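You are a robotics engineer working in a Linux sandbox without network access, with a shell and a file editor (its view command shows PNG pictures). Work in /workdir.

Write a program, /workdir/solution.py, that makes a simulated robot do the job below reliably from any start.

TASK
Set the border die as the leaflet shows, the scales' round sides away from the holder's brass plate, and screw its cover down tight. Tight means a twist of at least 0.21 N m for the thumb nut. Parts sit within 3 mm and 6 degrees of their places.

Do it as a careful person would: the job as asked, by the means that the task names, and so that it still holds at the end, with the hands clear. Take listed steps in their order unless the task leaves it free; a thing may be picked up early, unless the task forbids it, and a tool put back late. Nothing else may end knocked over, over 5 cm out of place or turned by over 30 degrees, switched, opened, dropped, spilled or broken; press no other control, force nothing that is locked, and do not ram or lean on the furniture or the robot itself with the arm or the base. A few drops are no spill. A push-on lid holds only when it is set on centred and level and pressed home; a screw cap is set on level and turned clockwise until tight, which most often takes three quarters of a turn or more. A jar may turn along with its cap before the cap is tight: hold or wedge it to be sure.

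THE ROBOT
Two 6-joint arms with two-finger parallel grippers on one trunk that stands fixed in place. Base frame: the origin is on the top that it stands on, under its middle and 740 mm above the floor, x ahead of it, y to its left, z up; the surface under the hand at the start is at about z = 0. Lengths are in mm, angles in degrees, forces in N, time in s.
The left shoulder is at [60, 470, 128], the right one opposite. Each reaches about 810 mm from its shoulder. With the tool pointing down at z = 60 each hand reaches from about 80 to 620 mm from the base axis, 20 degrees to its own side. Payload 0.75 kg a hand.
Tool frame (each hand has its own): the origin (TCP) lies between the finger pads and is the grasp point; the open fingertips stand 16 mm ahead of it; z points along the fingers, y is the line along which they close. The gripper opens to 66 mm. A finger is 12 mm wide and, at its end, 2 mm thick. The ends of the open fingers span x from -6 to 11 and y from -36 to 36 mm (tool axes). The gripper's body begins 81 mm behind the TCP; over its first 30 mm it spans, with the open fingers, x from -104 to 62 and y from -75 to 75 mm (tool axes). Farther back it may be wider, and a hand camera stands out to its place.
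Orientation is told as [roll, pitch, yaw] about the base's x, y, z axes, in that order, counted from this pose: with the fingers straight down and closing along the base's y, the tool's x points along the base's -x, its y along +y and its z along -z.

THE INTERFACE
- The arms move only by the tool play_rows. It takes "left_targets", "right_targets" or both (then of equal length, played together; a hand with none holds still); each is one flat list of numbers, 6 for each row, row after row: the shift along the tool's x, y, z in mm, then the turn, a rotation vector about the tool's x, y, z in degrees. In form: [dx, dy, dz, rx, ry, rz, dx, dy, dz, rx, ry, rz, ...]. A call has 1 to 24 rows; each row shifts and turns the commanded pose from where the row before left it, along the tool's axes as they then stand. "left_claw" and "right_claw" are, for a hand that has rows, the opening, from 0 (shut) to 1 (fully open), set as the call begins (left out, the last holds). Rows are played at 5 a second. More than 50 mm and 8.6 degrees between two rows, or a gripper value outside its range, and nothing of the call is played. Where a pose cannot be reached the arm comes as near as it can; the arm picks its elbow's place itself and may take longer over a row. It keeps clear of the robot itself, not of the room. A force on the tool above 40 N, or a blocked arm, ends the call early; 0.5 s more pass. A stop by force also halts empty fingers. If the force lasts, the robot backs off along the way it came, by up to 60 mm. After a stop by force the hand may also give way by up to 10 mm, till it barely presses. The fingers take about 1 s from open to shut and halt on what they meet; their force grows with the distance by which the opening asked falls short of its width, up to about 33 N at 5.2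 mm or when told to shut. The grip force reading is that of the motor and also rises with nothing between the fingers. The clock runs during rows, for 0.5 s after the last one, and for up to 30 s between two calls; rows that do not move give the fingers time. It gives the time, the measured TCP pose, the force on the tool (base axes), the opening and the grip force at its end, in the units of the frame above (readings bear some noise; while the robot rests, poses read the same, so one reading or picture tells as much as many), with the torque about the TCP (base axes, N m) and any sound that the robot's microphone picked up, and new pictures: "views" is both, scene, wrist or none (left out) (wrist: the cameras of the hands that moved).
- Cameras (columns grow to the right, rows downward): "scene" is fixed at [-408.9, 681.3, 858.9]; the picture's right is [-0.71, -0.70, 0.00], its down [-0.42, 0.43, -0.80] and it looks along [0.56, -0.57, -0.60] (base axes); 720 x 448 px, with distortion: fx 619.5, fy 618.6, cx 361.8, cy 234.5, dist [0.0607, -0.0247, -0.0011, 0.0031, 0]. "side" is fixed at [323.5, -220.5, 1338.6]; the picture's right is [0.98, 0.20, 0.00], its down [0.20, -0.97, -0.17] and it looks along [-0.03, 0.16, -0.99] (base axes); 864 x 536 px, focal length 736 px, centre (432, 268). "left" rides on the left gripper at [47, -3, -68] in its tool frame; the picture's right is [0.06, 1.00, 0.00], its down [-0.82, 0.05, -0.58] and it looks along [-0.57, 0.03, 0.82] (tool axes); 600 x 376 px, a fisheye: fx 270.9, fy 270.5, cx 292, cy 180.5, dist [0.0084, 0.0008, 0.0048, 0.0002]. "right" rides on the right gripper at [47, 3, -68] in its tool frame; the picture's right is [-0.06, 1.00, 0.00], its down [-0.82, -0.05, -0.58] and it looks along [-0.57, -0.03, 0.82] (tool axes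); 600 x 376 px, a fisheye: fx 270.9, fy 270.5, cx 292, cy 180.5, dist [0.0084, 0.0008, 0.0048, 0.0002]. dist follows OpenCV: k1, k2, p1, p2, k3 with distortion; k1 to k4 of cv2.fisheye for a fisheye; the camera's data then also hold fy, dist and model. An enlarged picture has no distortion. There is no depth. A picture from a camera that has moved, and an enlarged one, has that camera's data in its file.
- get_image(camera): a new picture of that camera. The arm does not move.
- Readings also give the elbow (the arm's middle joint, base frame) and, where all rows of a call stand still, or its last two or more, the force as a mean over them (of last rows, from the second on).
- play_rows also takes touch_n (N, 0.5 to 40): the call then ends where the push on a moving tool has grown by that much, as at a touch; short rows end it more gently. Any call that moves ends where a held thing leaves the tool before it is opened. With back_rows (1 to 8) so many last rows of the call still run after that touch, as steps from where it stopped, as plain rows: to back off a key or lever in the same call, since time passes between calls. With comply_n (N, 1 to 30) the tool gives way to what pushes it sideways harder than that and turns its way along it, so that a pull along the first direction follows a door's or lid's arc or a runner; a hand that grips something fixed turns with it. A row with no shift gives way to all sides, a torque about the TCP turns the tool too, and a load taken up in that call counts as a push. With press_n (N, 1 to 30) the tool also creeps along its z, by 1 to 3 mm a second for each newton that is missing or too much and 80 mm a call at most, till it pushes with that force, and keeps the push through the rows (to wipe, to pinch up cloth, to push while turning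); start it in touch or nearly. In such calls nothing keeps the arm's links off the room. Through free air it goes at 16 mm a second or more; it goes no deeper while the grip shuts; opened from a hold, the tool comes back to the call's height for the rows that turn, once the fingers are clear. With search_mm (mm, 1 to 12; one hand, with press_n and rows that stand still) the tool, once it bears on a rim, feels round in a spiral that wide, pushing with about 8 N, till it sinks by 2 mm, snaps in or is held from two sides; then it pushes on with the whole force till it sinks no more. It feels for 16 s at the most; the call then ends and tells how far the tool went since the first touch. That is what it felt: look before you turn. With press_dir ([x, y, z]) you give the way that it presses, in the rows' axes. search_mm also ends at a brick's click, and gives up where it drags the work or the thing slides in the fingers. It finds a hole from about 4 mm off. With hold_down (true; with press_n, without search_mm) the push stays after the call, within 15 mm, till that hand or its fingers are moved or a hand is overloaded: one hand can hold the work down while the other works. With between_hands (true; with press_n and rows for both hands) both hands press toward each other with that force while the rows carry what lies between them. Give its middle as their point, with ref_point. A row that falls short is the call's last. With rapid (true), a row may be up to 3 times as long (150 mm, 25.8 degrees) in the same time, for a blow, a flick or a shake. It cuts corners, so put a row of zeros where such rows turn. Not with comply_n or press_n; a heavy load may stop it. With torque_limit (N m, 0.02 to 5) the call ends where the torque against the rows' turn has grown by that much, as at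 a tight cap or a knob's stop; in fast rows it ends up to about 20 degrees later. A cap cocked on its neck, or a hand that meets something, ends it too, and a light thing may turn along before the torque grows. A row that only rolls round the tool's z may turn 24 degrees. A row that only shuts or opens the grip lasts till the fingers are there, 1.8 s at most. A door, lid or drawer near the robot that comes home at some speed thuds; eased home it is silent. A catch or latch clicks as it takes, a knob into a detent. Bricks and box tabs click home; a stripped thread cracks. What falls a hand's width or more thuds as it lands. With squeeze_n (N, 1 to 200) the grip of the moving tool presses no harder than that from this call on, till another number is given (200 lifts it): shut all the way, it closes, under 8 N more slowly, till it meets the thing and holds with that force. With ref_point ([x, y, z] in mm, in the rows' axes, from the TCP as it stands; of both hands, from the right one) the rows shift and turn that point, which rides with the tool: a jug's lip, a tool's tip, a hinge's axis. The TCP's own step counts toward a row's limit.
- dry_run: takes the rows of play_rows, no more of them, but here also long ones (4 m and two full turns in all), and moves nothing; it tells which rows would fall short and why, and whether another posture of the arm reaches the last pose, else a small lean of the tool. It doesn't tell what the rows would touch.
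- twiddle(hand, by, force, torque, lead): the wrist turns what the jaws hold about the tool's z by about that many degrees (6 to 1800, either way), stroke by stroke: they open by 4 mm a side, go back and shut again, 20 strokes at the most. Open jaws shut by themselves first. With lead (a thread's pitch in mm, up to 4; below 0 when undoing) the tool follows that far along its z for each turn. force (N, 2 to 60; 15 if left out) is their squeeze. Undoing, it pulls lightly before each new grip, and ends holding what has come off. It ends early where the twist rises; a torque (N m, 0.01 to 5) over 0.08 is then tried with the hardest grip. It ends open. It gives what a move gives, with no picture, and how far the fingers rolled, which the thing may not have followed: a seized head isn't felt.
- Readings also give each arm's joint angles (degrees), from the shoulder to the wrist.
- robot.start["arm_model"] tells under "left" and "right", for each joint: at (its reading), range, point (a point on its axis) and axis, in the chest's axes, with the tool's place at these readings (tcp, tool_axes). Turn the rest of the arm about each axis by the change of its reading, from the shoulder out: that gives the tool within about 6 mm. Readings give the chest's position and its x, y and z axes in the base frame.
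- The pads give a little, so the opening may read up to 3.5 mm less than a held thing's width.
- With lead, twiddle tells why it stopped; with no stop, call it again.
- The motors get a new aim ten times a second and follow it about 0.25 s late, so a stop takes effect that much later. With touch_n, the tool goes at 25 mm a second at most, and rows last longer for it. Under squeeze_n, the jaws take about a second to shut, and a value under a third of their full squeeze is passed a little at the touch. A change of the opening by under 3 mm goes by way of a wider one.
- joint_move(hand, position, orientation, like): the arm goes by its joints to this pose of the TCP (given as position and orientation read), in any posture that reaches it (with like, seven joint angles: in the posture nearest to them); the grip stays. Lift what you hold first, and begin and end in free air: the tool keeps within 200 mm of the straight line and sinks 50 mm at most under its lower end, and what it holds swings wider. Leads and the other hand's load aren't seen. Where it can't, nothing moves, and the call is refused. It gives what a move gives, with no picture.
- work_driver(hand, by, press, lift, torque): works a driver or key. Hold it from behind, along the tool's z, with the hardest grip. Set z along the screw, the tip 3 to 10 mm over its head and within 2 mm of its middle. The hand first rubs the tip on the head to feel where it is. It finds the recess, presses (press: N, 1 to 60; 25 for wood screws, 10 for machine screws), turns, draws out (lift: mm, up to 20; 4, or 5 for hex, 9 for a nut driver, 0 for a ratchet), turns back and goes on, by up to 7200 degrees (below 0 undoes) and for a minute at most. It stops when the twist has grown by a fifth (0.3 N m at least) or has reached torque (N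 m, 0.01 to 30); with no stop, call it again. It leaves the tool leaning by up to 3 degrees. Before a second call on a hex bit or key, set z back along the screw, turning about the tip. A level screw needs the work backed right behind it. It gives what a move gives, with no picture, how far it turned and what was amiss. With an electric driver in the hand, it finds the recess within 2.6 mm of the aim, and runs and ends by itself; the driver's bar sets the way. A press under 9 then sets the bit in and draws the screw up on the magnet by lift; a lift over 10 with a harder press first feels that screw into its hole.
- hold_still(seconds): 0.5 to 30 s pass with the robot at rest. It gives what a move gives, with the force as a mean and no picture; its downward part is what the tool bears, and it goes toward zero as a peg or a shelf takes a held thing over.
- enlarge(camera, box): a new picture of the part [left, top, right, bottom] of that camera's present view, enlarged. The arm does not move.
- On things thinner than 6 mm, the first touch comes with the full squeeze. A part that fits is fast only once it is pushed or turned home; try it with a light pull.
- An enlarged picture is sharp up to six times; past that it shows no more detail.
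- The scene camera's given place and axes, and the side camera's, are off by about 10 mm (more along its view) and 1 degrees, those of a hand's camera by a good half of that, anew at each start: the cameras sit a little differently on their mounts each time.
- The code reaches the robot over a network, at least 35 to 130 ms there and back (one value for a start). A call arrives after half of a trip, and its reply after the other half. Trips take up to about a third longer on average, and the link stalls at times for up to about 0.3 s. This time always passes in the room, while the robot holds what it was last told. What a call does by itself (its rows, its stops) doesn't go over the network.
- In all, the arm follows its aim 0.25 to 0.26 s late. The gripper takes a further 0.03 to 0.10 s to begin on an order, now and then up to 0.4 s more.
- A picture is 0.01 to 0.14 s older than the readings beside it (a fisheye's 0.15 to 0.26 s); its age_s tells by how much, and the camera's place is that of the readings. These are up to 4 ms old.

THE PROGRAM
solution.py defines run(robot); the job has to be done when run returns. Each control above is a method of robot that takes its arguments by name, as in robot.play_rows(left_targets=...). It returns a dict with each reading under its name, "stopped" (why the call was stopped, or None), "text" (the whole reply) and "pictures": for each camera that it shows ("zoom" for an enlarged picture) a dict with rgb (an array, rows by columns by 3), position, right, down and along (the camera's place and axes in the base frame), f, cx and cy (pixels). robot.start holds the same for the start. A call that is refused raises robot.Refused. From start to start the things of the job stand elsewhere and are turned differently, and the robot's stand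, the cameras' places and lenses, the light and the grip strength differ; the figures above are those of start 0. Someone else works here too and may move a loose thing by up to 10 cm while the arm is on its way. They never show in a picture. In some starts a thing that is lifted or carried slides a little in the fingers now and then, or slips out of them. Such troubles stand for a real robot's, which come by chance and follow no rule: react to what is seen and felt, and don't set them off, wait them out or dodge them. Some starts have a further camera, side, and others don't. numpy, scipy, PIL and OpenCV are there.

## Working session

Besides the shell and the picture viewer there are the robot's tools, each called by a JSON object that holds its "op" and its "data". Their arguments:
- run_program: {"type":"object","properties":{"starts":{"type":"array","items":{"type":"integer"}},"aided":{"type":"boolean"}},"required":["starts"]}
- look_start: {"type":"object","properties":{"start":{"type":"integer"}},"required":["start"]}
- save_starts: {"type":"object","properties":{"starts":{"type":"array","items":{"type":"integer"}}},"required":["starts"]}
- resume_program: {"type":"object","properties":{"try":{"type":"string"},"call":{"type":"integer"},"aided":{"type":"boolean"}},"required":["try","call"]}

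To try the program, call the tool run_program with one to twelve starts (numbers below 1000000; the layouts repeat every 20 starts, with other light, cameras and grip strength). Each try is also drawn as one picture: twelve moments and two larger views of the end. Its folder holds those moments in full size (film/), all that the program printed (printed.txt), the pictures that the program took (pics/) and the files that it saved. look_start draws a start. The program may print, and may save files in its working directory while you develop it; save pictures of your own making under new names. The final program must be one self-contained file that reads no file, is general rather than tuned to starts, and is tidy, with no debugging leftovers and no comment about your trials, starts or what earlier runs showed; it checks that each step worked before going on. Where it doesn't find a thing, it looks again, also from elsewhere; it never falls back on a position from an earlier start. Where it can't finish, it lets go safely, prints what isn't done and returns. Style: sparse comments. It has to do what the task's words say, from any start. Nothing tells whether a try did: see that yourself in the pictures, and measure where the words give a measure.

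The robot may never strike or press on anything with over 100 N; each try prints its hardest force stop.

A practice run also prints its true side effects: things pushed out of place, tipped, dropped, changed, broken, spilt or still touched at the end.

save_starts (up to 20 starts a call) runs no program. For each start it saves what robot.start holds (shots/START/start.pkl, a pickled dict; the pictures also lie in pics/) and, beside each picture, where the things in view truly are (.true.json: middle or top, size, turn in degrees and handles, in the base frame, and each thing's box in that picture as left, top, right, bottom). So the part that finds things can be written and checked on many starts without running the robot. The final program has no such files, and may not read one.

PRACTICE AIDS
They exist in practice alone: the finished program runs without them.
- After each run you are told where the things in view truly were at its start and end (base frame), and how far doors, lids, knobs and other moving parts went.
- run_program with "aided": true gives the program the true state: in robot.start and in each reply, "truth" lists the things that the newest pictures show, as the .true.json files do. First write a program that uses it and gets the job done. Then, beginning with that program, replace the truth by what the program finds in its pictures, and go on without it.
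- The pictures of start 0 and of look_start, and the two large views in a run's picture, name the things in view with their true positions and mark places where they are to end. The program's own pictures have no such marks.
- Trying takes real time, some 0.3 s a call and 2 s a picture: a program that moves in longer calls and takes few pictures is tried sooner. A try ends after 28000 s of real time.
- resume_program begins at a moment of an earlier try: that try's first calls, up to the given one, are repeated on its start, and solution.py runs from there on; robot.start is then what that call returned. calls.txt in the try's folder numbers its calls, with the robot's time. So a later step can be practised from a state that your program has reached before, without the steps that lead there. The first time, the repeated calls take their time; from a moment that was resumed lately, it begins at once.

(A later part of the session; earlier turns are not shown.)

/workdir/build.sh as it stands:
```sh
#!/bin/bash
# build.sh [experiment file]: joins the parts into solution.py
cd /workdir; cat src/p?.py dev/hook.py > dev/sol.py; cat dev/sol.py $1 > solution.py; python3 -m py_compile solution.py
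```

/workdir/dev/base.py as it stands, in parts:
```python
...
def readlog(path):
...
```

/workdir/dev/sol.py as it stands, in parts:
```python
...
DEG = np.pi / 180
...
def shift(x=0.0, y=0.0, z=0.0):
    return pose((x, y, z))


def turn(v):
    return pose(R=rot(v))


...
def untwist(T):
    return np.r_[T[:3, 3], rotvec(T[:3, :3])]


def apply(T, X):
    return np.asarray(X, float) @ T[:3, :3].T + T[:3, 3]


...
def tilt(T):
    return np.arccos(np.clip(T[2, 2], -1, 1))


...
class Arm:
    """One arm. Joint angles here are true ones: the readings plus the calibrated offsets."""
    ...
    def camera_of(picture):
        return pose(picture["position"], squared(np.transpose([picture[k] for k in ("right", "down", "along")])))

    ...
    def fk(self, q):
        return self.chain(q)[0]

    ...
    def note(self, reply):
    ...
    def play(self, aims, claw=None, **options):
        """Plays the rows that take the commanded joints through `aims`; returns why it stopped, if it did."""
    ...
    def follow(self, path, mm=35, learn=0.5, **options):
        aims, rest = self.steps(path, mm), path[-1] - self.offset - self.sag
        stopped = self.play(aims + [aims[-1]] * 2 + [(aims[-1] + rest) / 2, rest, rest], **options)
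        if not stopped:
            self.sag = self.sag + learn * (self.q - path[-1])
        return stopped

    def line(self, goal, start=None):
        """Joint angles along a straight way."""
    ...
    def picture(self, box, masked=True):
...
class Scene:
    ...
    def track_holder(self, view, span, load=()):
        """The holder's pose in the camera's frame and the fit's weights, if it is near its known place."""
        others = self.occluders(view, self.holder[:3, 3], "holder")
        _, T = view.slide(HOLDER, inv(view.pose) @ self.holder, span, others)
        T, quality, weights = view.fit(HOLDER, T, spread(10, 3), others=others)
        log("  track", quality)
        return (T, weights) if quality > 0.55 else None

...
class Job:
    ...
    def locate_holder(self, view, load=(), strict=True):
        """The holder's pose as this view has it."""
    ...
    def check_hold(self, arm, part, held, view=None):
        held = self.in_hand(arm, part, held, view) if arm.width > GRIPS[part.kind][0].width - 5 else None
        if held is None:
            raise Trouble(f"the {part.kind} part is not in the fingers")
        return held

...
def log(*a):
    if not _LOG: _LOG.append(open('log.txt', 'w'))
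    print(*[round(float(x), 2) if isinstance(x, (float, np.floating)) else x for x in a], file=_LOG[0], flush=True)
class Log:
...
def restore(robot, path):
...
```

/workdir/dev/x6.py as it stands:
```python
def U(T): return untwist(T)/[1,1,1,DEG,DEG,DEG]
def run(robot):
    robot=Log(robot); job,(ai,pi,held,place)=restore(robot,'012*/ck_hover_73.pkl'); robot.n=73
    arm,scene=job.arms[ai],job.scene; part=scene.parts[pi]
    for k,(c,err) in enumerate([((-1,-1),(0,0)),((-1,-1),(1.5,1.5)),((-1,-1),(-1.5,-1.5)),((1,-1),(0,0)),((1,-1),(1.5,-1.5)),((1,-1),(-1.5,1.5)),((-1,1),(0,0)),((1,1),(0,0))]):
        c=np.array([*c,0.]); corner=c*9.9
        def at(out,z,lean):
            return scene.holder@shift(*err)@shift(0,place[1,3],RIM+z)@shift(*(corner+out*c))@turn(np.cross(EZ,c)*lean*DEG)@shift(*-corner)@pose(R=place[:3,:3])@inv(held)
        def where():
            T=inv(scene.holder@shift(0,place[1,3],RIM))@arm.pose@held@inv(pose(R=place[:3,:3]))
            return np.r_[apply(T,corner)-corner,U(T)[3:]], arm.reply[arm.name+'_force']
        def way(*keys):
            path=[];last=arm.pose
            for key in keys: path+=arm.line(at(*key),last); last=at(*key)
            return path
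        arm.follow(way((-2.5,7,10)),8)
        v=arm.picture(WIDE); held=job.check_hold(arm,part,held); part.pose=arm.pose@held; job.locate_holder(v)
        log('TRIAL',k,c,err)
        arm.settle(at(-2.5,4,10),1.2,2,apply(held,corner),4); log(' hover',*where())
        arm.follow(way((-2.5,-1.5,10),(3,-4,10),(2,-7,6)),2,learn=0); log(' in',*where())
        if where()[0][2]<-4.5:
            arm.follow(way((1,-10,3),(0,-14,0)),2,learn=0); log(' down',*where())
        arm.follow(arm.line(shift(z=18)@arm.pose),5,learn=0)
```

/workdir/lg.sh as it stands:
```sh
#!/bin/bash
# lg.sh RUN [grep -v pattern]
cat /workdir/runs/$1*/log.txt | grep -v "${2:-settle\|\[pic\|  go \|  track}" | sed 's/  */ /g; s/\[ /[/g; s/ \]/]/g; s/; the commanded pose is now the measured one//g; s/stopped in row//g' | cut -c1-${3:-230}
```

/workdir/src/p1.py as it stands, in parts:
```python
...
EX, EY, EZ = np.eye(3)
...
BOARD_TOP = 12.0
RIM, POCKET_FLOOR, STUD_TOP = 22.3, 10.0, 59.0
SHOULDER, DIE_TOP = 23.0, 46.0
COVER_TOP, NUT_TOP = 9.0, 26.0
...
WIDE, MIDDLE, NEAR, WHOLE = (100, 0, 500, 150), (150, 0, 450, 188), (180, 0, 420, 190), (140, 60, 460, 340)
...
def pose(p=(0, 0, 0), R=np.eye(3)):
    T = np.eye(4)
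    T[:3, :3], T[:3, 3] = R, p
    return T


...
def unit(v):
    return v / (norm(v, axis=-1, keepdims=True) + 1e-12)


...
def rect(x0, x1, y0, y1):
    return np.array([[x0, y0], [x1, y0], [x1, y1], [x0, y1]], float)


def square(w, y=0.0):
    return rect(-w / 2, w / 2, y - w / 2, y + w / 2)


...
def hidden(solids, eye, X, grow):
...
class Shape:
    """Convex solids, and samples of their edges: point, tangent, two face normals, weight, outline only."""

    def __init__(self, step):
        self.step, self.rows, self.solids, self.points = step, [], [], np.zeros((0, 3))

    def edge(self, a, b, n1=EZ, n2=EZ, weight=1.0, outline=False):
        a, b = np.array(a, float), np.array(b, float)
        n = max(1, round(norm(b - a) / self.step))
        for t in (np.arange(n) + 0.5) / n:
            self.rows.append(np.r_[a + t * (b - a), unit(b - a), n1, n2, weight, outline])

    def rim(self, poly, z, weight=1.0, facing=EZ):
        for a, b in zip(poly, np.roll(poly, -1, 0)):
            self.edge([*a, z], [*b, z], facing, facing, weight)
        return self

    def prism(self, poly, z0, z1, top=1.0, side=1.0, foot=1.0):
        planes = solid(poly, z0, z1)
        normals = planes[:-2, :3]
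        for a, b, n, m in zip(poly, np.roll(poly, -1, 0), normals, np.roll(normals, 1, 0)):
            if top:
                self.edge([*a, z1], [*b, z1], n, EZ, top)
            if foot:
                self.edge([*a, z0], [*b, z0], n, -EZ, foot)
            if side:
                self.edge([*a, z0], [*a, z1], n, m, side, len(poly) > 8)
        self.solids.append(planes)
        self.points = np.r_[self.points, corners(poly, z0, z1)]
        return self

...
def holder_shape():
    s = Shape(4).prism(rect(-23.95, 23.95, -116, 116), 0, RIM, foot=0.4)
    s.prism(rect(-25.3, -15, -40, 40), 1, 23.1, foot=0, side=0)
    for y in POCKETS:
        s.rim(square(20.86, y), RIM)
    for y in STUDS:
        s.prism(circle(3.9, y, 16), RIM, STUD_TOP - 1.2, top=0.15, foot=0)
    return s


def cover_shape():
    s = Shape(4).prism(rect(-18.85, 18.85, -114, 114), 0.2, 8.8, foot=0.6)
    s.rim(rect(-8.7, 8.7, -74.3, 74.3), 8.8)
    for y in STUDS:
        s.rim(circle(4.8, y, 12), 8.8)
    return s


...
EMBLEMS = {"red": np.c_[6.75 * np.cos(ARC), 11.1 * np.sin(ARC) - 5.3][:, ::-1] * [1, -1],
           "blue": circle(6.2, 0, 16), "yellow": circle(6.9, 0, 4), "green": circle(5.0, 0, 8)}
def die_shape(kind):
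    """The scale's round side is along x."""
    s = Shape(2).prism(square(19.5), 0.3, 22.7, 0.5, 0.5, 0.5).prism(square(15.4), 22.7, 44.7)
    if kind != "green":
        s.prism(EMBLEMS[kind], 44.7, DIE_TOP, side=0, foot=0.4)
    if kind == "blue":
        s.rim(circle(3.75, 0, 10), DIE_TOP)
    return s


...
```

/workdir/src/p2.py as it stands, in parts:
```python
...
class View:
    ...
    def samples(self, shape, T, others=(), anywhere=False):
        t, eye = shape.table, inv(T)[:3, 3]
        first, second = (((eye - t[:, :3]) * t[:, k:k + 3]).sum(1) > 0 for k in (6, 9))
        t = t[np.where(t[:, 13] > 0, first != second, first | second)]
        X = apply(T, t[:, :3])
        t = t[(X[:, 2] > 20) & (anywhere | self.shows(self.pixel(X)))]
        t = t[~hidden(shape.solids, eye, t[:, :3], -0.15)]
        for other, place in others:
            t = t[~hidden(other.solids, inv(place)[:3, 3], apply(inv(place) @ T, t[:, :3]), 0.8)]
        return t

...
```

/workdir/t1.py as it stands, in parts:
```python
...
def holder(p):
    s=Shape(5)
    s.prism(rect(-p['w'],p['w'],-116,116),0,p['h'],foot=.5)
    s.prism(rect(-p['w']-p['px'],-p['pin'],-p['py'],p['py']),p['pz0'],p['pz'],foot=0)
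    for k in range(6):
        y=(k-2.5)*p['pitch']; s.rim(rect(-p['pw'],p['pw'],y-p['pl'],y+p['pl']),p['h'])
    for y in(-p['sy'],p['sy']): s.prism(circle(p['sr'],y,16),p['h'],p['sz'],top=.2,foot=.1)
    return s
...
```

View /workdir/v/s.png

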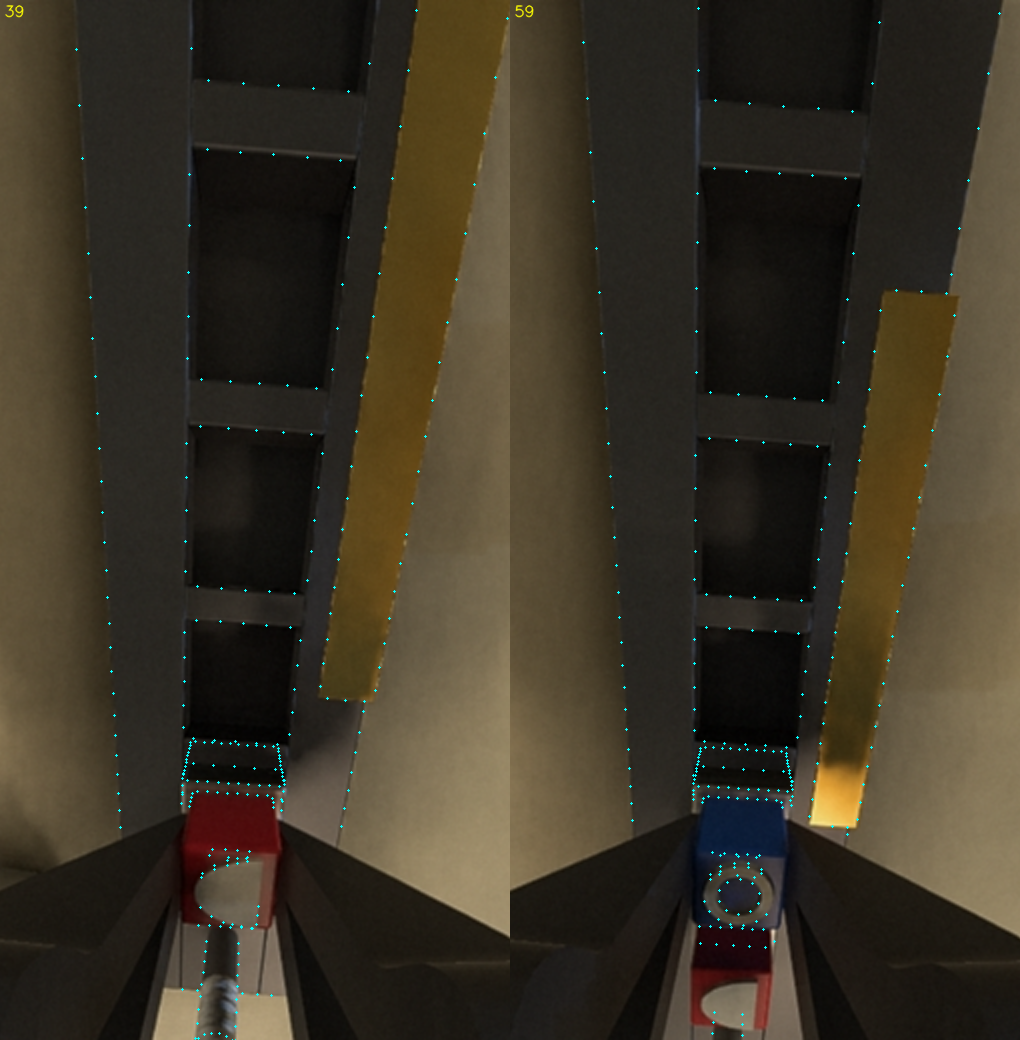

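```bash
cd /workdir; python3 - <<'E'
import re
s=open('src/p1.py').read()
s=s.replace('''    """Convex solids, and samples of their edges: point, tangent, two face normals, weight, outline only."""''','''    """Convex solids, and samples of their edges: point, tangent, face normals, weight, outline only, rounding."""''')
s=s.replace("weight=1.0, outline=False):","weight=1.0, outline=False, rounding=0.0):").replace("n1, n2, weight, outline])","n1, n2, weight, outline, rounding])")
s=s.replace("side=1.0, foot=1.0):","side=1.0, foot=1.0, rounding=0.0):")
s=s.replace("n, EZ, top)","n, EZ, top, False, rounding)").replace("n, -EZ, foot)","n, -EZ, foot, False, rounding)").replace("n, m, side, len(poly) > 8)","n, m, side, len(poly) > 8, rounding * (len(poly) == 4))")
s=s.replace("RIM, POCKET_FLOOR, STUD_TOP = 22.3, 10.0, 59.0","RIM, POCKET_FLOOR, STUD_TOP = 23.0, 10.0, 59.0")
s=s.replace("prism(rect(-23.95, 23.95, -116, 116), 0, RIM, foot=0.4)","prism(rect(-24, 24, -116, 116), 0, RIM, foot=0.4, rounding=0.5)").replace("1, 23.1, foot=0","1, 23.9, foot=0")
s=s.replace("s.rim(square(20.86, y), RIM)","s.rim(square(20.86, y), RIM - 0.1)").replace("RIM, STUD_TOP - 1.2, top","RIM, STUD_TOP - 0.5, top")
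s=s.replace("prism(square(19.5), 0.3, 22.7, 0.5, 0.5, 0.5).prism(square(15.4), 22.7, 44.7)","prism(square(20), 0, SHOULDER, rounding=1).prism(square(16), SHOULDER, 45, foot=0.3, rounding=1)")
s=s.replace("s.prism(EMBLEMS[kind], 44.7,","s.prism(EMBLEMS[kind], 45,")
s=s.replace("prism(rect(-18.85, 18.85, -114, 114), 0.2, 8.8, foot=0.6)","prism(rect(-19, 19, -114, 114), 0, COVER_TOP, foot=0.6, rounding=0.5)")
open('src/p1.py','w').write(s)
s=open('src/p2.py').read()
s=s.replace('''        t = t[np.where(t[:, 13] > 0, first != second, first | second)]
''','''        facing = np.where(t[:, 13] > 0, first != second, first | second)
        t, outline = t[facing], (first != second)[facing, None]
        outward, across = t[:, 6:9] + t[:, 9:12], np.cross(t[:, 3:6], eye - t[:, :3])
        across *= np.sign((across * outward).sum(1, keepdims=True))
        t[:, :3] += t[:, 14:15] * (unit(np.where(outline, across, outward)) - outward)
''')
s=s.replace("t = t[~hidden(shape.solids, eye, t[:, :3], -0.15)]","t = t[~hidden(shape.solids, eye, t[:, :3] + 0.5 * t[:, 14:15] * (t[:, 6:9] + t[:, 9:12]), -0.15)]")
open('src/p2.py','w').write(s)
E
./build.sh dev/x6.py; python3 t21.py | cut -c1-130; python3 t19.py | cut -c1-150
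```

```text
[301.17  36.58  12.1 ] [ 52.16  -2.63 -77.33]
33 15.4 0.86 0.83 REL [ 0.11  1.45 14.   -0.73  0.13 -0.04] holder [ 0.26  0.83 -0.19  0.06  0.11  0.07] [0.28 0.15 0.31 0.44 0.71
37 15.4 0.87 0.85 REL [ 0.19  1.51 15.74  0.25  0.05  0.07] holder [-0.    0.87 -0.39 -0.1   0.51  0.1 ] [0.29 0.14 0.32 0.44 0.73
39 15.4 0.88 0.92 REL [ 0.51 -1.82 -0.75 -2.55 -1.3  -0.12] holder [ 0.19  0.7  -0.41 -0.06  0.3   0.06] [0.24 0.12 0.27 0.35 0.62
43 27.5 0.87 0.9 REL [ 0.21 -0.87 -2.21 -1.43 -0.42 -0.11] holder [-0.49  0.63 -0.43 -0.03  0.84  0.15] [0.36 0.15 0.34 0.37 0.89 
55 15.4 0.88 0.82 REL [ 0.18 -1.57 15.98 -3.61  0.55 -1.33] holder [-0.63  1.8  -0.6   0.12  0.59  0.1 ] [0.35 0.12 0.31 0.32 0.83
57 15.4 0.88 0.83 REL [-0.08  3.79 14.77  0.68 -0.02  0.36] holder [ 0.36  0.54 -0.37 -0.05 -0.11 -0.03] [0.33 0.11 0.29 0.33 0.79
59 15.4 0.87 0.95 REL [ 0.64 -1.22 -0.67 -1.88 -1.64 -0.81] holder [ 0.45  0.94 -0.57 -0.02  0.23  0.04] [0.28 0.1  0.25 0.26 0.68
63 28.4 0.84 0.95 REL [ 0.38 -0.81 -0.44 -1.1  -0.66 -0.16] holder [-0.31  0.5  -0.44 -0.01  0.63  0.11] [0.39 0.12 0.35 0.31 0.93
held [ 2.01 -0.23 47.17  0.45  0.77 90.31] mount [ 45.23  -1.47 -65.61]
012 9 (600, 600, 3) 531 -3 0.61 [ 0.31 -0.07 -1.62 -0.15  0.08 -0.47] [0.18 0.22 0.71 0.4  0.3  0.78]
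012 9 (600, 600, 3) 531 0 0.84 [-0.14  0.06  0.15 -0.09 -0.03 -0.5 ] [0.24 0.2  0.52 0.32 0.34 0.9 ]
012 13 (600, 600, 3) 531 -3 0.59 [-0.67 -0.1  -1.24 -0.12  1.15 -0.25] [0.21 0.23 0.67 0.41 0.31 0.93]
012 13 (600, 600, 3) 531 0 0.8 [-0.27  0.03  0.39 -0.17 -0.05 -0.55] [0.19 0.18 0.47 0.3  0.29 0.85]
013 3 (600, 600, 3) 531 -3 0.74 [-0.07  0.04 -2.46 -0.25 -0.29 -0.1 ] [0.2  0.19 0.47 0.33 0.3  0.83]
013 3 (600, 600, 3) 531 0 0.65 [-0.08  0.23 -0.87  0.14 -0.89 -0.12] [0.22 0.2  0.6  0.36 0.34 1.01]
013 9 (600, 600, 3) 531 -3 0.73 [ 0.17  0.   -2.83 -0.64 -0.3  -0.15] [0.2  0.19 0.44 0.32 0.3  0.85]
013 9 (600, 600, 3) 531 0 0.65 [ 0.75  0.16 -2.13 -0.11 -1.14  0.97] [0.24 0.22 0.56 0.41 0.39 1.05]
```

View /workdir/v/s.png

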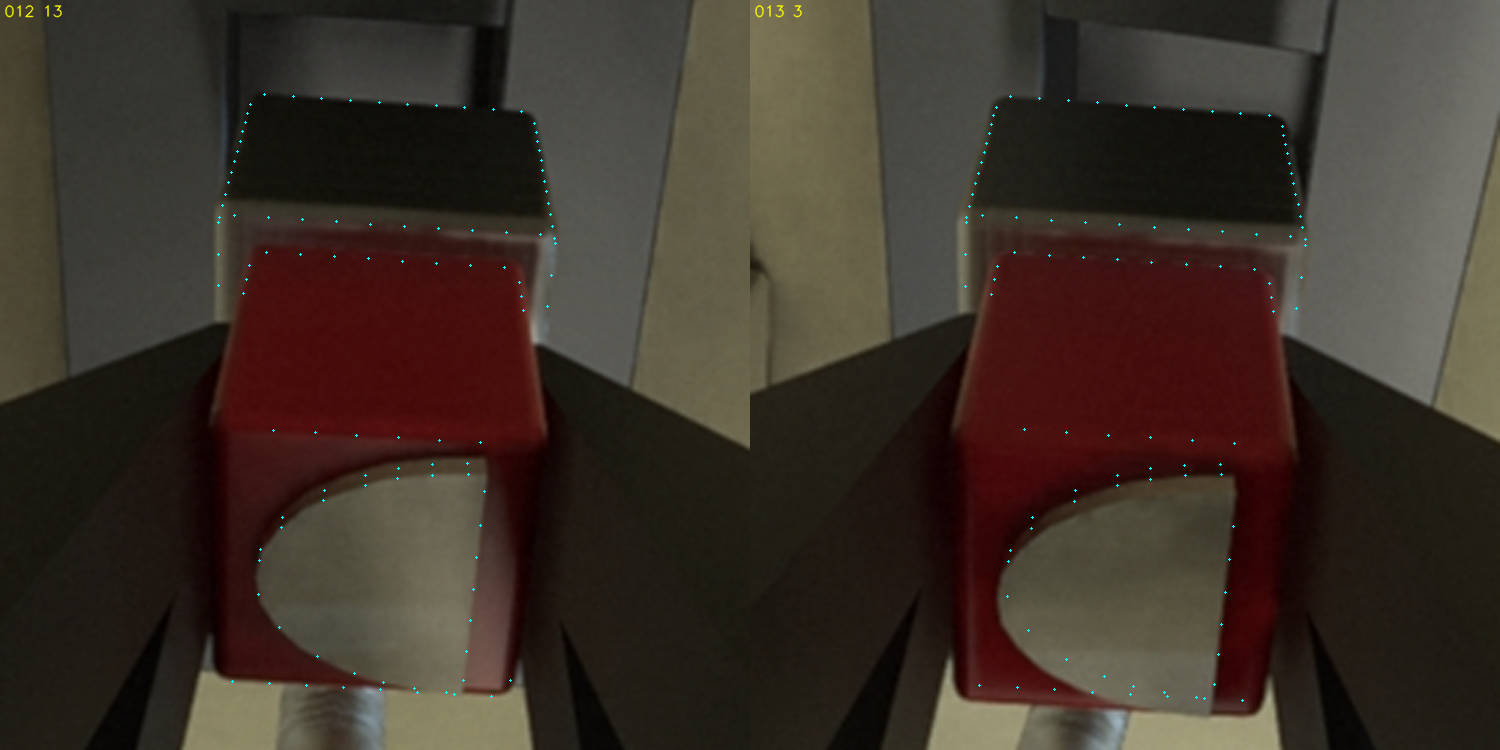

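```bash
cd /workdir; python3 - <<'E'
s=open('src/p1.py').read()
s=s.replace('''    """Convex solids, and samples of their edges: point, tangent, face normals, weight, outline only, rounding."""''','''    """Convex solids, and samples of their edges: point, tangent, two face normals, weight, outline only."""''')
s=s.replace("weight=1.0, outline=False, rounding=0.0):","weight=1.0, outline=False):").replace("n1, n2, weight, outline, rounding])","n1, n2, weight, outline])")
s=s.replace("side=1.0, foot=1.0, rounding=0.0):","side=1.0, foot=1.0):")
s=s.replace("n, EZ, top, False, rounding)","n, EZ, top)").replace("n, -EZ, foot, False, rounding)","n, -EZ, foot)").replace("n, m, side, len(poly) > 8, rounding * (len(poly) == 4))","n, m, side, len(poly) > 8)")
s=s.replace("prism(rect(-24, 24, -116, 116), 0, RIM, foot=0.4, rounding=0.5)","prism(rect(-23.95, 23.95, -116, 116), 0.4, RIM - 0.1, foot=0.4)").replace("1, 23.9, foot=0","1, 23.7, foot=0")
s=s.replace("prism(square(20), 0, SHOULDER, rounding=1).prism(square(16), SHOULDER, 45, foot=0.3, rounding=1)","prism(square(19.5), 0.3, 22.7, 0.5, 0.5, 0.5).prism(square(15.4), 22.7, 44.7)")
s=s.replace("s.prism(EMBLEMS[kind], 45,","s.prism(EMBLEMS[kind], 44.7,")
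s=s.replace("prism(rect(-19, 19, -114, 114), 0, COVER_TOP, foot=0.6, rounding=0.5)","prism(rect(-18.85, 18.85, -114, 114), 0.2, 8.8, foot=0.6)")
open('src/p1.py','w').write(s)
s=open('src/p2.py').read()
s=s.replace('''        facing = np.where(t[:, 13] > 0, first != second, first | second)
        t, outline = t[facing], (first != second)[facing, None]
        outward, across = t[:, 6:9] + t[:, 9:12], np.cross(t[:, 3:6], eye - t[:, :3])
        across *= np.sign((across * outward).sum(1, keepdims=True))
        t[:, :3] += t[:, 14:15] * (unit(np.where(outline, across, outward)) - outward)
''','''        t = t[np.where(t[:, 13] > 0, first != second, first | second)]
''')
s=s.replace("t = t[~hidden(shape.solids, eye, t[:, :3] + 0.5 * t[:, 14:15] * (t[:, 6:9] + t[:, 9:12]), -0.15)]","t = t[~hidden(shape.solids, eye, t[:, :3], -0.15)]")
open('src/p2.py','w').write(s)
s=open('dev/x6.py').read()
s=s.replace("[((-1,-1),(0,0)),((-1,-1),(1.5,1.5)),((-1,-1),(-1.5,-1.5)),((1,-1),(0,0)),((1,-1),(1.5,-1.5)),((1,-1),(-1.5,1.5)),((-1,1),(0,0)),((1,1),(0,0))]","[((-1,-1),(0,0)),((-1,-1),(1.5,1.5)),((-1,-1),(-1.5,-1.5)),((1,-1),(1.5,-1.5)),((1,-1),(-1.5,1.5)),((-1,1),(0,0)),((1,1),(0,0))]")
s=s.replace("(-2.5,7,10)","(-4,7,11)").replace("at(-2.5,4,10),1.2,2","at(-4,4,11),1.5,2")
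s=s.replace("arm.follow(way((-2.5,-1.5,10),(3,-4,10),(2,-7,6)),2,learn=0); log(' in',*where())","""arm.follow(way((-4,-4.5,11)),3,learn=0); log(' touch',*where())
        arm.follow(way((2.5,-6.5,11),(1.5,-9,7)),1.5,learn=0); log(' in',*where())""").replace("<-4.5:","<-6:")
s=s.replace("way((1,-10,3),(0,-14,0)),2,learn=0); log(' down',*where())","""way((0.5,-12,3),(0,-15,0)),2,learn=0); log(' down',*where())
            if k in (0,5):
                v=arm.picture(WIDE); h=job.check_hold(arm,part,held); part.pose=arm.pose@h; T,_=scene.track_holder(v,12); log(' REL',U(inv(T@place)@inv(arm.mount)@h))""")
open('dev/x6.py','w').write(s)
E
./build.sh dev/x6.py
```

```text
(no output)
```

{"op": "resume_program", "data": {"try": "012_start24", "call": 73}}

```text
start 24: the program ran to its end; ended at 267 s after 58 calls; force stops 0; side effects: die is still touched; picture: runs/014_start24/film.png
truly, at the start (base frame, mm): red scale die middle [211.0, -77.0, 35.0], turned 126.0 degrees; blue ring die middle [351.0, 136.0, 35.0], turned -7.0 degrees; green star die middle [436.0, -185.0, 35.0], turned 121.0 degrees; yellow diamond die middle [214.0, 217.0, 35.0], turned 103.0 degrees; blue ring die middle [328.0, -188.0, 35.0], turned 164.0 degrees; red scale die middle [241.0, 171.0, 35.0], turned 68.0 degrees; slotted cover middle [402.0, 30.0, 25.0], turned -90.0 degrees; thumb nut middle [355.0, 210.0, 25.0], turned -145.0 degrees; thumb nut middle [454.0, -258.0, 13.0], turned 102.0 degrees; die holder middle [294.0, 30.0, 42.0], turned -90.0 degrees; cream work board middle [320.0, 30.0, 10.0], turned -90.0 degrees; tumbler middle [306.0, -332.0, 29.0], turned -90.0 degrees; tumbler middle [225.0, -332.0, 29.0], turned -90.0 degrees; border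 die leaflet middle [575.0, 73.0, 133.0], turned -93.0 degrees; tumbler middle [306.0, -413.0, 29.0], turned -90.0 degrees; tumbler middle [225.0, -413.0, 29.0], turned -90.0 degrees
truly, at the end (base frame, mm): red scale die middle [211.0, -77.0, 35.0], turned 126.0 degrees; blue ring die middle [351.0, 136.0, 35.0], turned -7.0 degrees; green star die middle [436.0, -185.0, 35.0], turned 121.0 degrees; yellow diamond die middle [214.0, 217.0, 35.0], turned 103.0 degrees; blue ring die middle [328.0, -188.0, 35.0], turned 164.0 degrees; red scale die middle [295.0, 94.0, 62.0], turned -90.0 degrees; slotted cover middle [402.0, 30.0, 25.0], turned -90.0 degrees; thumb nut middle [355.0, 210.0, 25.0], turned -145.0 degrees; thumb nut middle [454.0, -258.0, 13.0], turned 102.0 degrees; die holder middle [294.0, 29.0, 42.0], turned -90.0 degrees; cream work board middle [320.0, 30.0, 10.0], turned -90.0 degrees; tumbler middle [306.0, -413.0, 29.0], turned -90.0 degrees; tumbler middle [225.0, -413.0, 29.0], turned -90.0 degrees; tumbler middle [306.0, -494.0, 29.0], turned -90.0 degrees; tumbler middle [306.0, -332.0, 29.0], turned -90.0 degrees; tumbler middle [225.0, -494.0, 29.0], turned -90.0 degrees
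```

```bash
cd /workdir; ./lg.sh 014 'settle\|\[pic\|  go \|  track\| holder'
```

```text
 held 0.91 1 [0.3 -0.02 -3. -0.44 -0.27 -0.03]
TRIAL 0 [-1. -1. 0.] (0, 0)
 hover [3.32 3.23 4.55 10.92 -10.9 0.04] [-1.3, 1.4, -1.3]
 touch [4.12 3.82 -4.14 10.92 -11.17 0.14] [-2.2, 4.2, -1.3]
 in [1.4 1.16 -4.53 7.32 -7.36 0.43] [0.3, 2.2, 6.3]
 held 0.87 3 [0.43 0.17 -0.33 0.62 -2.07 0.09]
TRIAL 1 [-1. -1. 0.] (1.5, 1.5)
 hover [5.08 4.46 2.9 11.09 -10.97 -0.22] [1.5, -4.8, -2.1]
 touch [6.15 7.13 -2.8 11. -11.04 -0.07] [-0.9, 0.1, -1.4]
 in [1.44 2.01 -3.94 6.81 -7.2 0.38] [-1.0, 2.8, 1.7]
 held 0.86 1 [-0.21 -0. 0.29 -0.31 1.03 -0.87]
TRIAL 2 [-1. -1. 0.] (-1.5, -1.5)
 hover [2.92 3.03 5.32 10.94 -10.95 0.22] [-1.7, 1.6, -2.5]
 touch [2.66 3.94 -3.29 10.94 -11.01 0.34] [-0.9, 4.2, -1.4]
 in [0.74 2.09 -8.98 7.78 -7.23 0.51] [1.3, 2.3, -0.5]
 down [0.26 0.92 -14.71 0.51 -0.28 0.67] [0.4, 1.0, 1.3]
 held 0.86 1 [0.2 -0.13 -0.15 0.68 -1.15 0.9]
TRIAL 3 [1. -1. 0.] (1.5, -1.5)
 hover [-2.94 3.54 3.81 11.28 10.74 0.01] [-4.0, 4.6, -1.9]
 touch [-1.34 0.74 -2.49 10.65 10.66 0.18] [1.7, -4.3, 2.0]
 in [6.06 -7.39 -2.45 5.98 6.24 -0.03] [1.9, -2.8, 4.1]
 held 0.86 1 [-0.02 -0.01 0.07 0.1 -0.11 0.21]
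TRIAL 4 [1. -1. 0.] (-1.5, 1.5)
 hover [-6.4 6.62 4.16 11.16 11.07 -0.11] [-4.1, 5.7, -2.0]
 touch [-5.47 4.93 -4.84 11.04 11.08 -0.08] [-3.9, 4.9, -1.7]
 in [-0.23 2.07 -9.34 7.33 7.4 -0.03] [0.0, -0.3, 2.0]
 down [0.89 1.39 -14.57 -0.14 0.1 0.27] [1.2, -1.0, 0.2]
 held 0.88 3 [0.21 -0.07 -0.16 -1.32 -1.43 -0.11]
TRIAL 5 [-1. 1. 0.] (0, 0)
 hover [4.85 -3.43 2.72 -10.76 -11.22 -0.16] [1.6, -2.6, -2.9]
 touch [3.24 -3.69 -3.02 -11.26 -10.94 0.18] [-1.5, 2.2, -1.7]
 in [0.11 1.71 -7.21 -7.43 -7.15 0.43] [0.9, 0.4, -1.0]
 down [-0.3 2.02 -14.43 0. 0.12 0.28] [-2.6, 4.8, -0.5]
 held 0.86 1 [0.48 -0.03 -0.65 -0.11 3.2 -0.99]
 REL [-0.01 -2.64 -0.68 -3.07 -0.04 1.1]
 held 0.86 1 [-0.11 0.02 0.19 0.88 0.62 -0.22]
TRIAL 6 [1. 1. 0.] (0, 0)
 hover [-3.7 -4.13 5.78 -11.31 10.79 -0.21] [-1.2, 1.0, -0.8]
 touch [-3.77 -3.66 -3.99 -10.89 10.98 0.26] [-1.2, 0.9, -1.3]
 in [-0.4 0.71 -8.25 -6.85 6.94 -0.16] [-1.7, 2.7, -2.7]
 down [0.61 1.52 -13.52 0.3 0.16 0.02] [-1.7, 3.3, -2.1]
```

```bash
cd /workdir; cat > dev/x7.py <<'E'
def U(T): return untwist(T)/[1,1,1,DEG,DEG,DEG]
def run(robot):
    robot=Log(robot); job,(ai,pi,held,place)=restore(robot,'012*/ck_hover_73.pkl'); robot.n=73
    arm,scene=job.arms[ai],job.scene; part=scene.parts[pi]
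    def cmp(tag,h=None,H=None):
        h=held if h is None else h; H=scene.holder if H is None else H
        tr=[t for t in arm.reply.get('truth',[]) if abs(t['centre'][0]-295)<20]
        d=[t for t in tr if 'red' in t['name']]; o=[t for t in tr if 'holder' in t['name']]
        est=apply(inv(H)@arm.pose@h,[0,0,23])
        if d and o: log(tag,'est-true',est-(np.array(d[0]['centre'])-[*o[0]['centre'][:2],12]),'tilt',tilt(arm.pose@h)/DEG,d[0]['tilt'],arm.reply['left_force'])
    robot.get_image(camera='left')
    for k,(c,lean) in enumerate([((-1,-1),0),((-1,-1),11),((1,-1),11),((-1,1),11),((1,1),11),((1,1),0)]):
        c=np.array([*c,0.]); corner=c*9.9
        def at(out,z,lean):
            return scene.holder@shift(0,place[1,3],RIM+z)@shift(*(corner+out*c))@turn(np.cross(EZ,c)*lean*DEG)@shift(*-corner)@pose(R=place[:3,:3])@inv(held)
        arm.follow(arm.line(at(-2,9,lean)),8); arm.play([arm.aim]*3)
        v=arm.picture(WIDE); hw=job.check_hold(arm,part,held,v); held=job.check_hold(arm,part,held); part.pose=arm.pose@held; job.locate_holder(v)
        cmp('near'); cmp('wide',hw)
        for o,z in ((1.3,4.4),(-3.6,6.3),(0.2,3.7)):
            arm.follow(arm.line(at(o,z,lean)),4,learn=0); cmp('   moved')
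        if k in (0,5):
            for b in ((250,40,350,170),(200,30,400,170)): job.check_hold(arm,part,held,arm.picture(b))
E
./build.sh dev/x7.py
```

```text
(no output)
```

{"op": "resume_program", "data": {"try": "012_start24", "call": 73, "aided": true}}

```text
start 24: the program ran to its end; ended at 210 s after 47 calls; force stops 0; side effects: die is still touched; picture: runs/015_start24/film.png
truly, at the start (base frame, mm): red scale die middle [211.0, -77.0, 35.0], turned 126.0 degrees; blue ring die middle [351.0, 136.0, 35.0], turned -7.0 degrees; green star die middle [436.0, -185.0, 35.0], turned 121.0 degrees; yellow diamond die middle [214.0, 217.0, 35.0], turned 103.0 degrees; blue ring die middle [328.0, -188.0, 35.0], turned 164.0 degrees; red scale die middle [241.0, 171.0, 35.0], turned 68.0 degrees; slotted cover middle [402.0, 30.0, 25.0], turned -90.0 degrees; thumb nut middle [355.0, 210.0, 25.0], turned -145.0 degrees; thumb nut middle [454.0, -258.0, 13.0], turned 102.0 degrees; die holder middle [294.0, 30.0, 42.0], turned -90.0 degrees; cream work board middle [320.0, 30.0, 10.0], turned -90.0 degrees; tumbler middle [306.0, -332.0, 29.0], turned -90.0 degrees; tumbler middle [225.0, -332.0, 29.0], turned -90.0 degrees; border die leaflet middle [575.0, 73.0, 133.0], turned -93.0 degrees; tumbler middle [306.0, -413.0, 29.0], turned -90.0 degrees; tumbler middle [225.0, -413.0, 29.0], turned -90.0 degrees
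truly, at the end (base frame, mm): red scale die middle [211.0, -77.0, 35.0], turned 126.0 degrees; blue ring die middle [351.0, 136.0, 35.0], turned -7.0 degrees; green star die middle [436.0, -185.0, 35.0], turned 121.0 degrees; yellow diamond die middle [214.0, 217.0, 35.0], turned 103.0 degrees; blue ring die middle [328.0, -188.0, 35.0], turned 164.0 degrees; red scale die middle [294.0, 91.0, 64.0], turned -89.0 degrees; slotted cover middle [402.0, 30.0, 25.0], turned -90.0 degrees; thumb nut middle [355.0, 210.0, 25.0], turned -145.0 degrees; thumb nut middle [454.0, -258.0, 13.0], turned 102.0 degrees; die holder middle [294.0, 30.0, 42.0], turned -90.0 degrees; cream work board middle [320.0, 30.0, 10.0], turned -90.0 degrees; tumbler middle [306.0, -413.0, 29.0], turned -90.0 degrees; tumbler middle [225.0, -413.0, 29.0], turned -90.0 degrees; tumbler middle [306.0, -494.0, 29.0], turned -90.0 degrees; tumbler middle [306.0, -332.0, 29.0], turned -90.0 degrees; tumbler middle [225.0, -494.0, 29.0], turned -90.0 degrees
```

```bash
cd /workdir; ./lg.sh 015 'settle\|\[pic\|  go \|  track'
```

```text
 held 0.85 7 [0.1 -0.05 -2.66 -0.26 0.06 0.22]
 held 0.91 1 [-0.14 -0.07 -2.41 -0.2 0.05 0.06]
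 holder [0.01 -0.34 -0.5 -0.35 0.35 0.16]
near est-true [-0.32 1.16 -2.26] tilt 0.35 1 [0.1, -2.1, -2.1]
wide est-true [-0.36 0.92 -2.02] tilt 0.4 1 [0.1, -2.1, -2.1]
 moved est-true [-0.65 2.76 -1.95] tilt 0.1 1 [0.0, 0.7, -1.3]
 moved est-true [-0.29 2.86 -1.67] tilt 0.22 1 [1.7, -1.7, -0.9]
 moved est-true [-0.51 2.26 -1.97] tilt 0.19 1 [-1.6, 2.8, -0.3]
 held 0.73 7 [-1.01 0.21 3.4 1.44 9.18 0.08]
 held 0.86 3 [0.09 0. -0.12 -0.17 -0.11 -0.1]
 held 0.9 1 [1.54 0.04 -1.82 -0.67 -1.29 -0.6]
 held 0.9 1 [0.42 0.07 -0.6 -0.18 -0.32 -0.11]
 holder [0.31 0.51 -0.03 0.28 0.08 -0.08]
near est-true [-0.61 0.55 -0.97] tilt 15.46 16 [0.1, 0.5, -0.3]
wide est-true [-0.96 -0.41 0.] tilt 15.84 16 [0.1, 0.5, -0.3]
 moved est-true [-1.1 2.3 -1.49] tilt 15.73 16 [0.2, 1.8, 0.3]
 moved est-true [-0.77 2.65 -1.17] tilt 15.88 16 [1.0, -2.6, -1.6]
 moved est-true [-0.35 2.39 -0.84] tilt 15.59 16 [0.1, 0.5, -1.2]
 held 0.85 1 [0.31 -0. -0.42 0.67 0.43 -0.42]
 held 0.88 1 [0.03 -0.04 -0.07 0.62 0.32 0.05]
 holder [-0.22 -0.31 0.6 -0.18 -0.11 0.01]
near est-true [-0.85 0.91 -1.4] tilt 14.96 16 [-2.6, 3.1, -1.4]
wide est-true [-0.79 0.52 -1.13] tilt 14.84 16 [-2.6, 3.1, -1.4]
 moved est-true [-1.64 2.83 -1.71] tilt 15.41 16 [-3.4, 3.6, -1.2]
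 moved est-true [-1.35 2.76 -2.08] tilt 15.89 17 [4.6, -7.8, -2.3]
 moved est-true [-0.71 2.36 -1.31] tilt 15.4 16 [-1.7, 2.7, -2.4]
 held 0.89 1 [1.02 0.05 -0.93 -0.85 -0.99 0.02]
 held 0.91 1 [-0.19 0.06 0.32 -0.78 -0.21 -0.18]
 holder [0.36 0. -0.54 -0.03 -0.01 -0.12]
near est-true [-1.12 0.18 -1.63] tilt 14.75 15 [2.1, -3.9, -1.9]
wide est-true [-1.39 -0.52 -0.29] tilt 14.13 15 [2.1, -3.9, -1.9]
 moved est-true [-0.9 1.81 -2.47] tilt 15.49 15 [2.5, -3.5, -1.8]
 moved est-true [-0.9 2.58 -2.09] tilt 15.35 15 [-1.9, 4.4, -1.5]
 moved est-true [-1.07 2.18 -1.89] tilt 15.49 15 [1.7, -2.6, -2.1]
 held 0.87 1 [0.29 -0.01 -0.31 0.78 -0.57 -0.16]
 held 0.9 1 [0.02 -0. 0.02 0.78 -0.16 -0.15]
 holder [-0.4 -0.05 0.55 0.01 -0.29 0.13]
near est-true [-1.47 0.21 -1.67] tilt 14.73 14 [-2.0, 1.6, -1.4]
wide est-true [-1.4 0.14 -1.35] tilt 14.44 14 [-2.0, 1.6, -1.4]
 moved est-true [-0.76 2.48 -2.45] tilt 15.24 15 [1.0, -2.6, -1.3]
 moved est-true [-0.67 1.94 -2.14] tilt 15.31 15 [3.2, -1.7, 0.0]
 moved est-true [-0.86 1.53 -2.04] tilt 15.18 15 [1.3, -1.5, -1.0]
 held 0.89 1 [0.47 -0.07 -0.81 0.39 1.18 0.64]
 held 0.91 1 [-0.36 -0.07 0.36 -0.31 0.27 0.56]
 holder [0.1 0.06 -0.4 0.06 0.13 -0.06]
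near est-true [-0.72 1.15 -2.14] tilt 0.37 1 [-0.6, 3.4, -1.5]
wide est-true [-0.46 -0.03 -0.94] tilt 1.38 1 [-0.6, 3.4, -1.5]
 moved est-true [-1.47 2.9 -2.58] tilt 0.19 1 [-1.8, 2.0, -1.7]
 moved est-true [-0.79 2.94 -1.69] tilt 0.23 1 [-2.6, 3.8, -2.3]
 moved est-true [-0.84 2.23 -1.9] tilt 0.06 1 [-1.8, 1.6, -1.2]
 held 0.73 7 [0. 0.07 0.04 -0.39 0.39 -0.96]
 held 0.88 1 [0.11 -0.01 -0.18 -0.08 0.18 -0.16]
```

```bash
cd /workdir; cat > t22.py <<'E'
import sys; from tools import *
exec(open('dev/sol.py').read())
U=lambda T: untwist(T)/[1,1,1,DEG,DEG,DEG]
class R: pass
for run in ('011_start24','010_start4','006_start2'):
    L=list(readlog('runs/'+run)); r=R(); r.start=L[0][2]
    for name in ('left','right'):
        a=Arm(r,name); D=[];B=[]
        for nm,kw,rep in L[1:]:
            if name+'_position' in rep: a.note(rep); last=rep
            if nm=='enlarge' and kw['camera']==name:
                D.append(U(inv(a.fk(a.read))@a.camera_of(rep['pictures']['zoom'])@inv(a.given_mount))); B.append(kw['box'][0])
                keys=list(rep)
        if D:
            D=np.array(D);B=np.array(B); print(run,name,len(D),'mean',np.median(D,0),'sd',D.std(0),a.given_mount[:3,3])
print(keys, rep.get('text','')[:600])
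p=L[0][2]['pictures']['left']; print({k:v for k,v in p.items() if k!='rgb'})
print(L[0][2]['left_position'],L[0][2]['left_orientation'])
for nm,kw,rep in L:
    if nm=='enlarge': print({k:v for k,v in rep['pictures']['zoom'].items() if k!='rgb'}, rep['text']); break
E
python3 t22.py
```

```text
011_start24 left 62 mean [ 1.5  -0.03 -0.07  0.01  0.02  0.  ] sd [0.86 0.65 0.16 0.05 0.04 0.03] [ 46.31  -3.58 -68.63]
011_start24 right 23 mean [ 0.14  0.05  0.09 -0.02 -0.06 -0.02] sd [0.3  0.26 0.16 0.03 0.04 0.03] [ 47.3    3.41 -68.26]
010_start4 left 25 mean [-1.5  -0.21 -0.22 -0.05 -0.01 -0.02] sd [0.97 0.64 0.26 0.08 0.07 0.04] [ 47.66  -1.71 -68.51]
006_start2 left 11 mean [ 0.01 -0.06 -0.15 -0.02 -0.04  0.01] sd [0.63 0.42 0.23 0.04 0.07 0.03] [ 47.93  -2.18 -68.6 ]
006_start2 right 11 mean [ 0.09 -0.03  0.14  0.03 -0.01  0.01] sd [0.27 0.24 0.14 0.05 0.08 0.03] [ 46.25   2.35 -68.19]
['stopped', 'text', '0.99 times; it has an f, cx and cy of its own', 'pictures'] t: 68.1
left_position: [295.3, 410.7, 270.6]
left_orientation: [-2.1, 1.0, 2.0]
left_force: [1.3, -0.9, 1.0]
left_mean force: [1.49, -0.49, 0.53]
left_torque: [-0.02, 0.04, 0.03]
left_width: 66.0
left_gripper_force: 0.0
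left_joint angles: [12.2, -21.2, 0.0, 103.4, 2.4, 98.3, 14.5]
left_elbow: [7.8, 481.0, 429.0]
right_position: [300.7, -419.2, 271.0]
right_orientation: [0.0, 0.1, 1.7]
right_force: [3.8, 1.1, 2.9]
right_mean force: [3.16, 1.5, 2.99]
right_torque: [-0.02, -0.07, -0.09]
right_width: 66.0
right_gripper_force: 0.0
right_joint angles: [11.9, -20.8, 0.0, 102.9, 0.0, 98.1, 10.2]
right
{'position': array([347.9, 466.2, 271.7]), 'right': array([-0.06,  1.  ,  0.  ]), 'down': array([0.83, 0.05, 0.56]), 'along': array([ 0.56,  0.04, -0.83]), 'f': 270.9, 'cx': 292.0, 'cy': 180.5, 'fy': 270.5, 'dist': array([0.01, 0.  , 0.  , 0.  ]), 'model': 'fisheye', 'age_s': 0.175}
[394.5, 468.5, 202.2] [0.1, 1.1, 0.0]
{'position': array([292.6,  71. , 275.9]), 'right': array([-0.06,  1.  ,  0.02]), 'down': array([0.82, 0.03, 0.58]), 'along': array([ 0.58,  0.05, -0.82]), 'f': 388.6, 'cx': 280.2, 'cy': 255.4, 'age_s': 0.189} 1.43 times; it has an f, cx and cy of its own
```

```bash
cd /workdir; cat > t22.py <<'E'
import sys; from tools import *
exec(open('dev/sol.py').read())
U=lambda T: untwist(T)/[1,1,1,DEG,DEG,DEG]
class R: pass
for run in ('011_start24','010_start4','006_start2','006_start5'):
    L=list(readlog('runs/'+run)); r=R(); r.start=L[0][2]
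    for name in ('left','right'):
        a=Arm(r,name); A=[];y=[];J=[]
        for nm,kw,rep in L[1:]:
            if name+'_position' in rep:
                a.note(rep); last=rep; qj=np.array(rep[name+'_joint angles'])[Arm.JOINTS]*DEG; J.append(np.r_[a.fk(a.read)[:3,3]-a.fk(qj)[:3,3],(a.read-qj)/DEG])
            if nm=='enlarge' and kw['camera']==name:
                T=a.fk(a.read); A.append(np.c_[T[:3,:3],np.eye(3)]); y.append(a.camera_of(rep['pictures']['zoom'])[:3,3]-T[:3,3])
        if A:
            A=np.concatenate(A);y=np.concatenate(y); p=np.linalg.lstsq(A,y,rcond=None)[0]; print(run,name,len(y)//3,p,'res',np.median(abs(A@p-y).reshape(-1,3),0), 'joints',np.mean(J,0),np.std(J,0))
E
python3 t22.py
```

```text
011_start24 left 62 [ 47.1   -2.83 -68.34   0.79  -0.86   0.36] res [0.07 0.07 0.06] joints [ 0.01 -0.03 -0.03  0.    0.01 -0.01 -0.01 -0.   -0.01] [0.24 0.22 0.27 0.04 0.04 0.06 0.05 0.05 0.05]
011_start24 right 23 [ 47.04   2.83 -68.41  -0.52   0.58  -0.3 ] res [0.13 0.09 0.1 ] joints [-0.01  0.02 -0.02  0.01  0.01 -0.   -0.01  0.    0.02] [0.16 0.17 0.23 0.04 0.04 0.04 0.04 0.04 0.05]
010_start4 left 25 [ 47.07  -2.75 -68.64  -0.66   1.14   0.14] res [0.14 0.13 0.14] joints [ 0.12  0.   -0.12 -0.01  0.01  0.01  0.   -0.02 -0.01] [0.27 0.23 0.29 0.03 0.05 0.06 0.04 0.06 0.05]
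006_start2 left 11 [ 47.08  -2.9  -68.76  -1.     0.59  -0.17] res [0.08 0.14 0.07] joints [-0.05  0.03  0.02  0.   -0.01  0.01 -0.01 -0.    0.  ] [0.24 0.18 0.23 0.03 0.05 0.06 0.05 0.07 0.05]
006_start2 right 11 [ 46.94   2.77 -68.23   0.61  -0.34  -0.2 ] res [0.1  0.09 0.07] joints [-0.    0.2   0.02  0.01  0.02 -0.02  0.03 -0.    0.01] [0.19 0.15 0.25 0.04 0.04 0.07 0.05 0.05 0.05]
006_start5 left 11 [ 46.95  -2.8  -68.41   0.81   1.14   0.22] res [0.14 0.06 0.08] joints [ 0.09  0.08  0.06 -0.03  0.01 -0.01  0.02  0.   -0.03] [0.21 0.16 0.26 0.04 0.05 0.06 0.05 0.04 0.05]
006_start5 right 12 [ 46.93   2.74 -68.71  -0.69  -0.73  -0.73] res [0.11 0.13 0.06] joints [ 0.13  0.15  0.19  0.02  0.05 -0.1  -0.01  0.05 -0.  ] [0.22 0.2  0.19 0.05 0.04 0.07 0.04 0.06 0.05]
```

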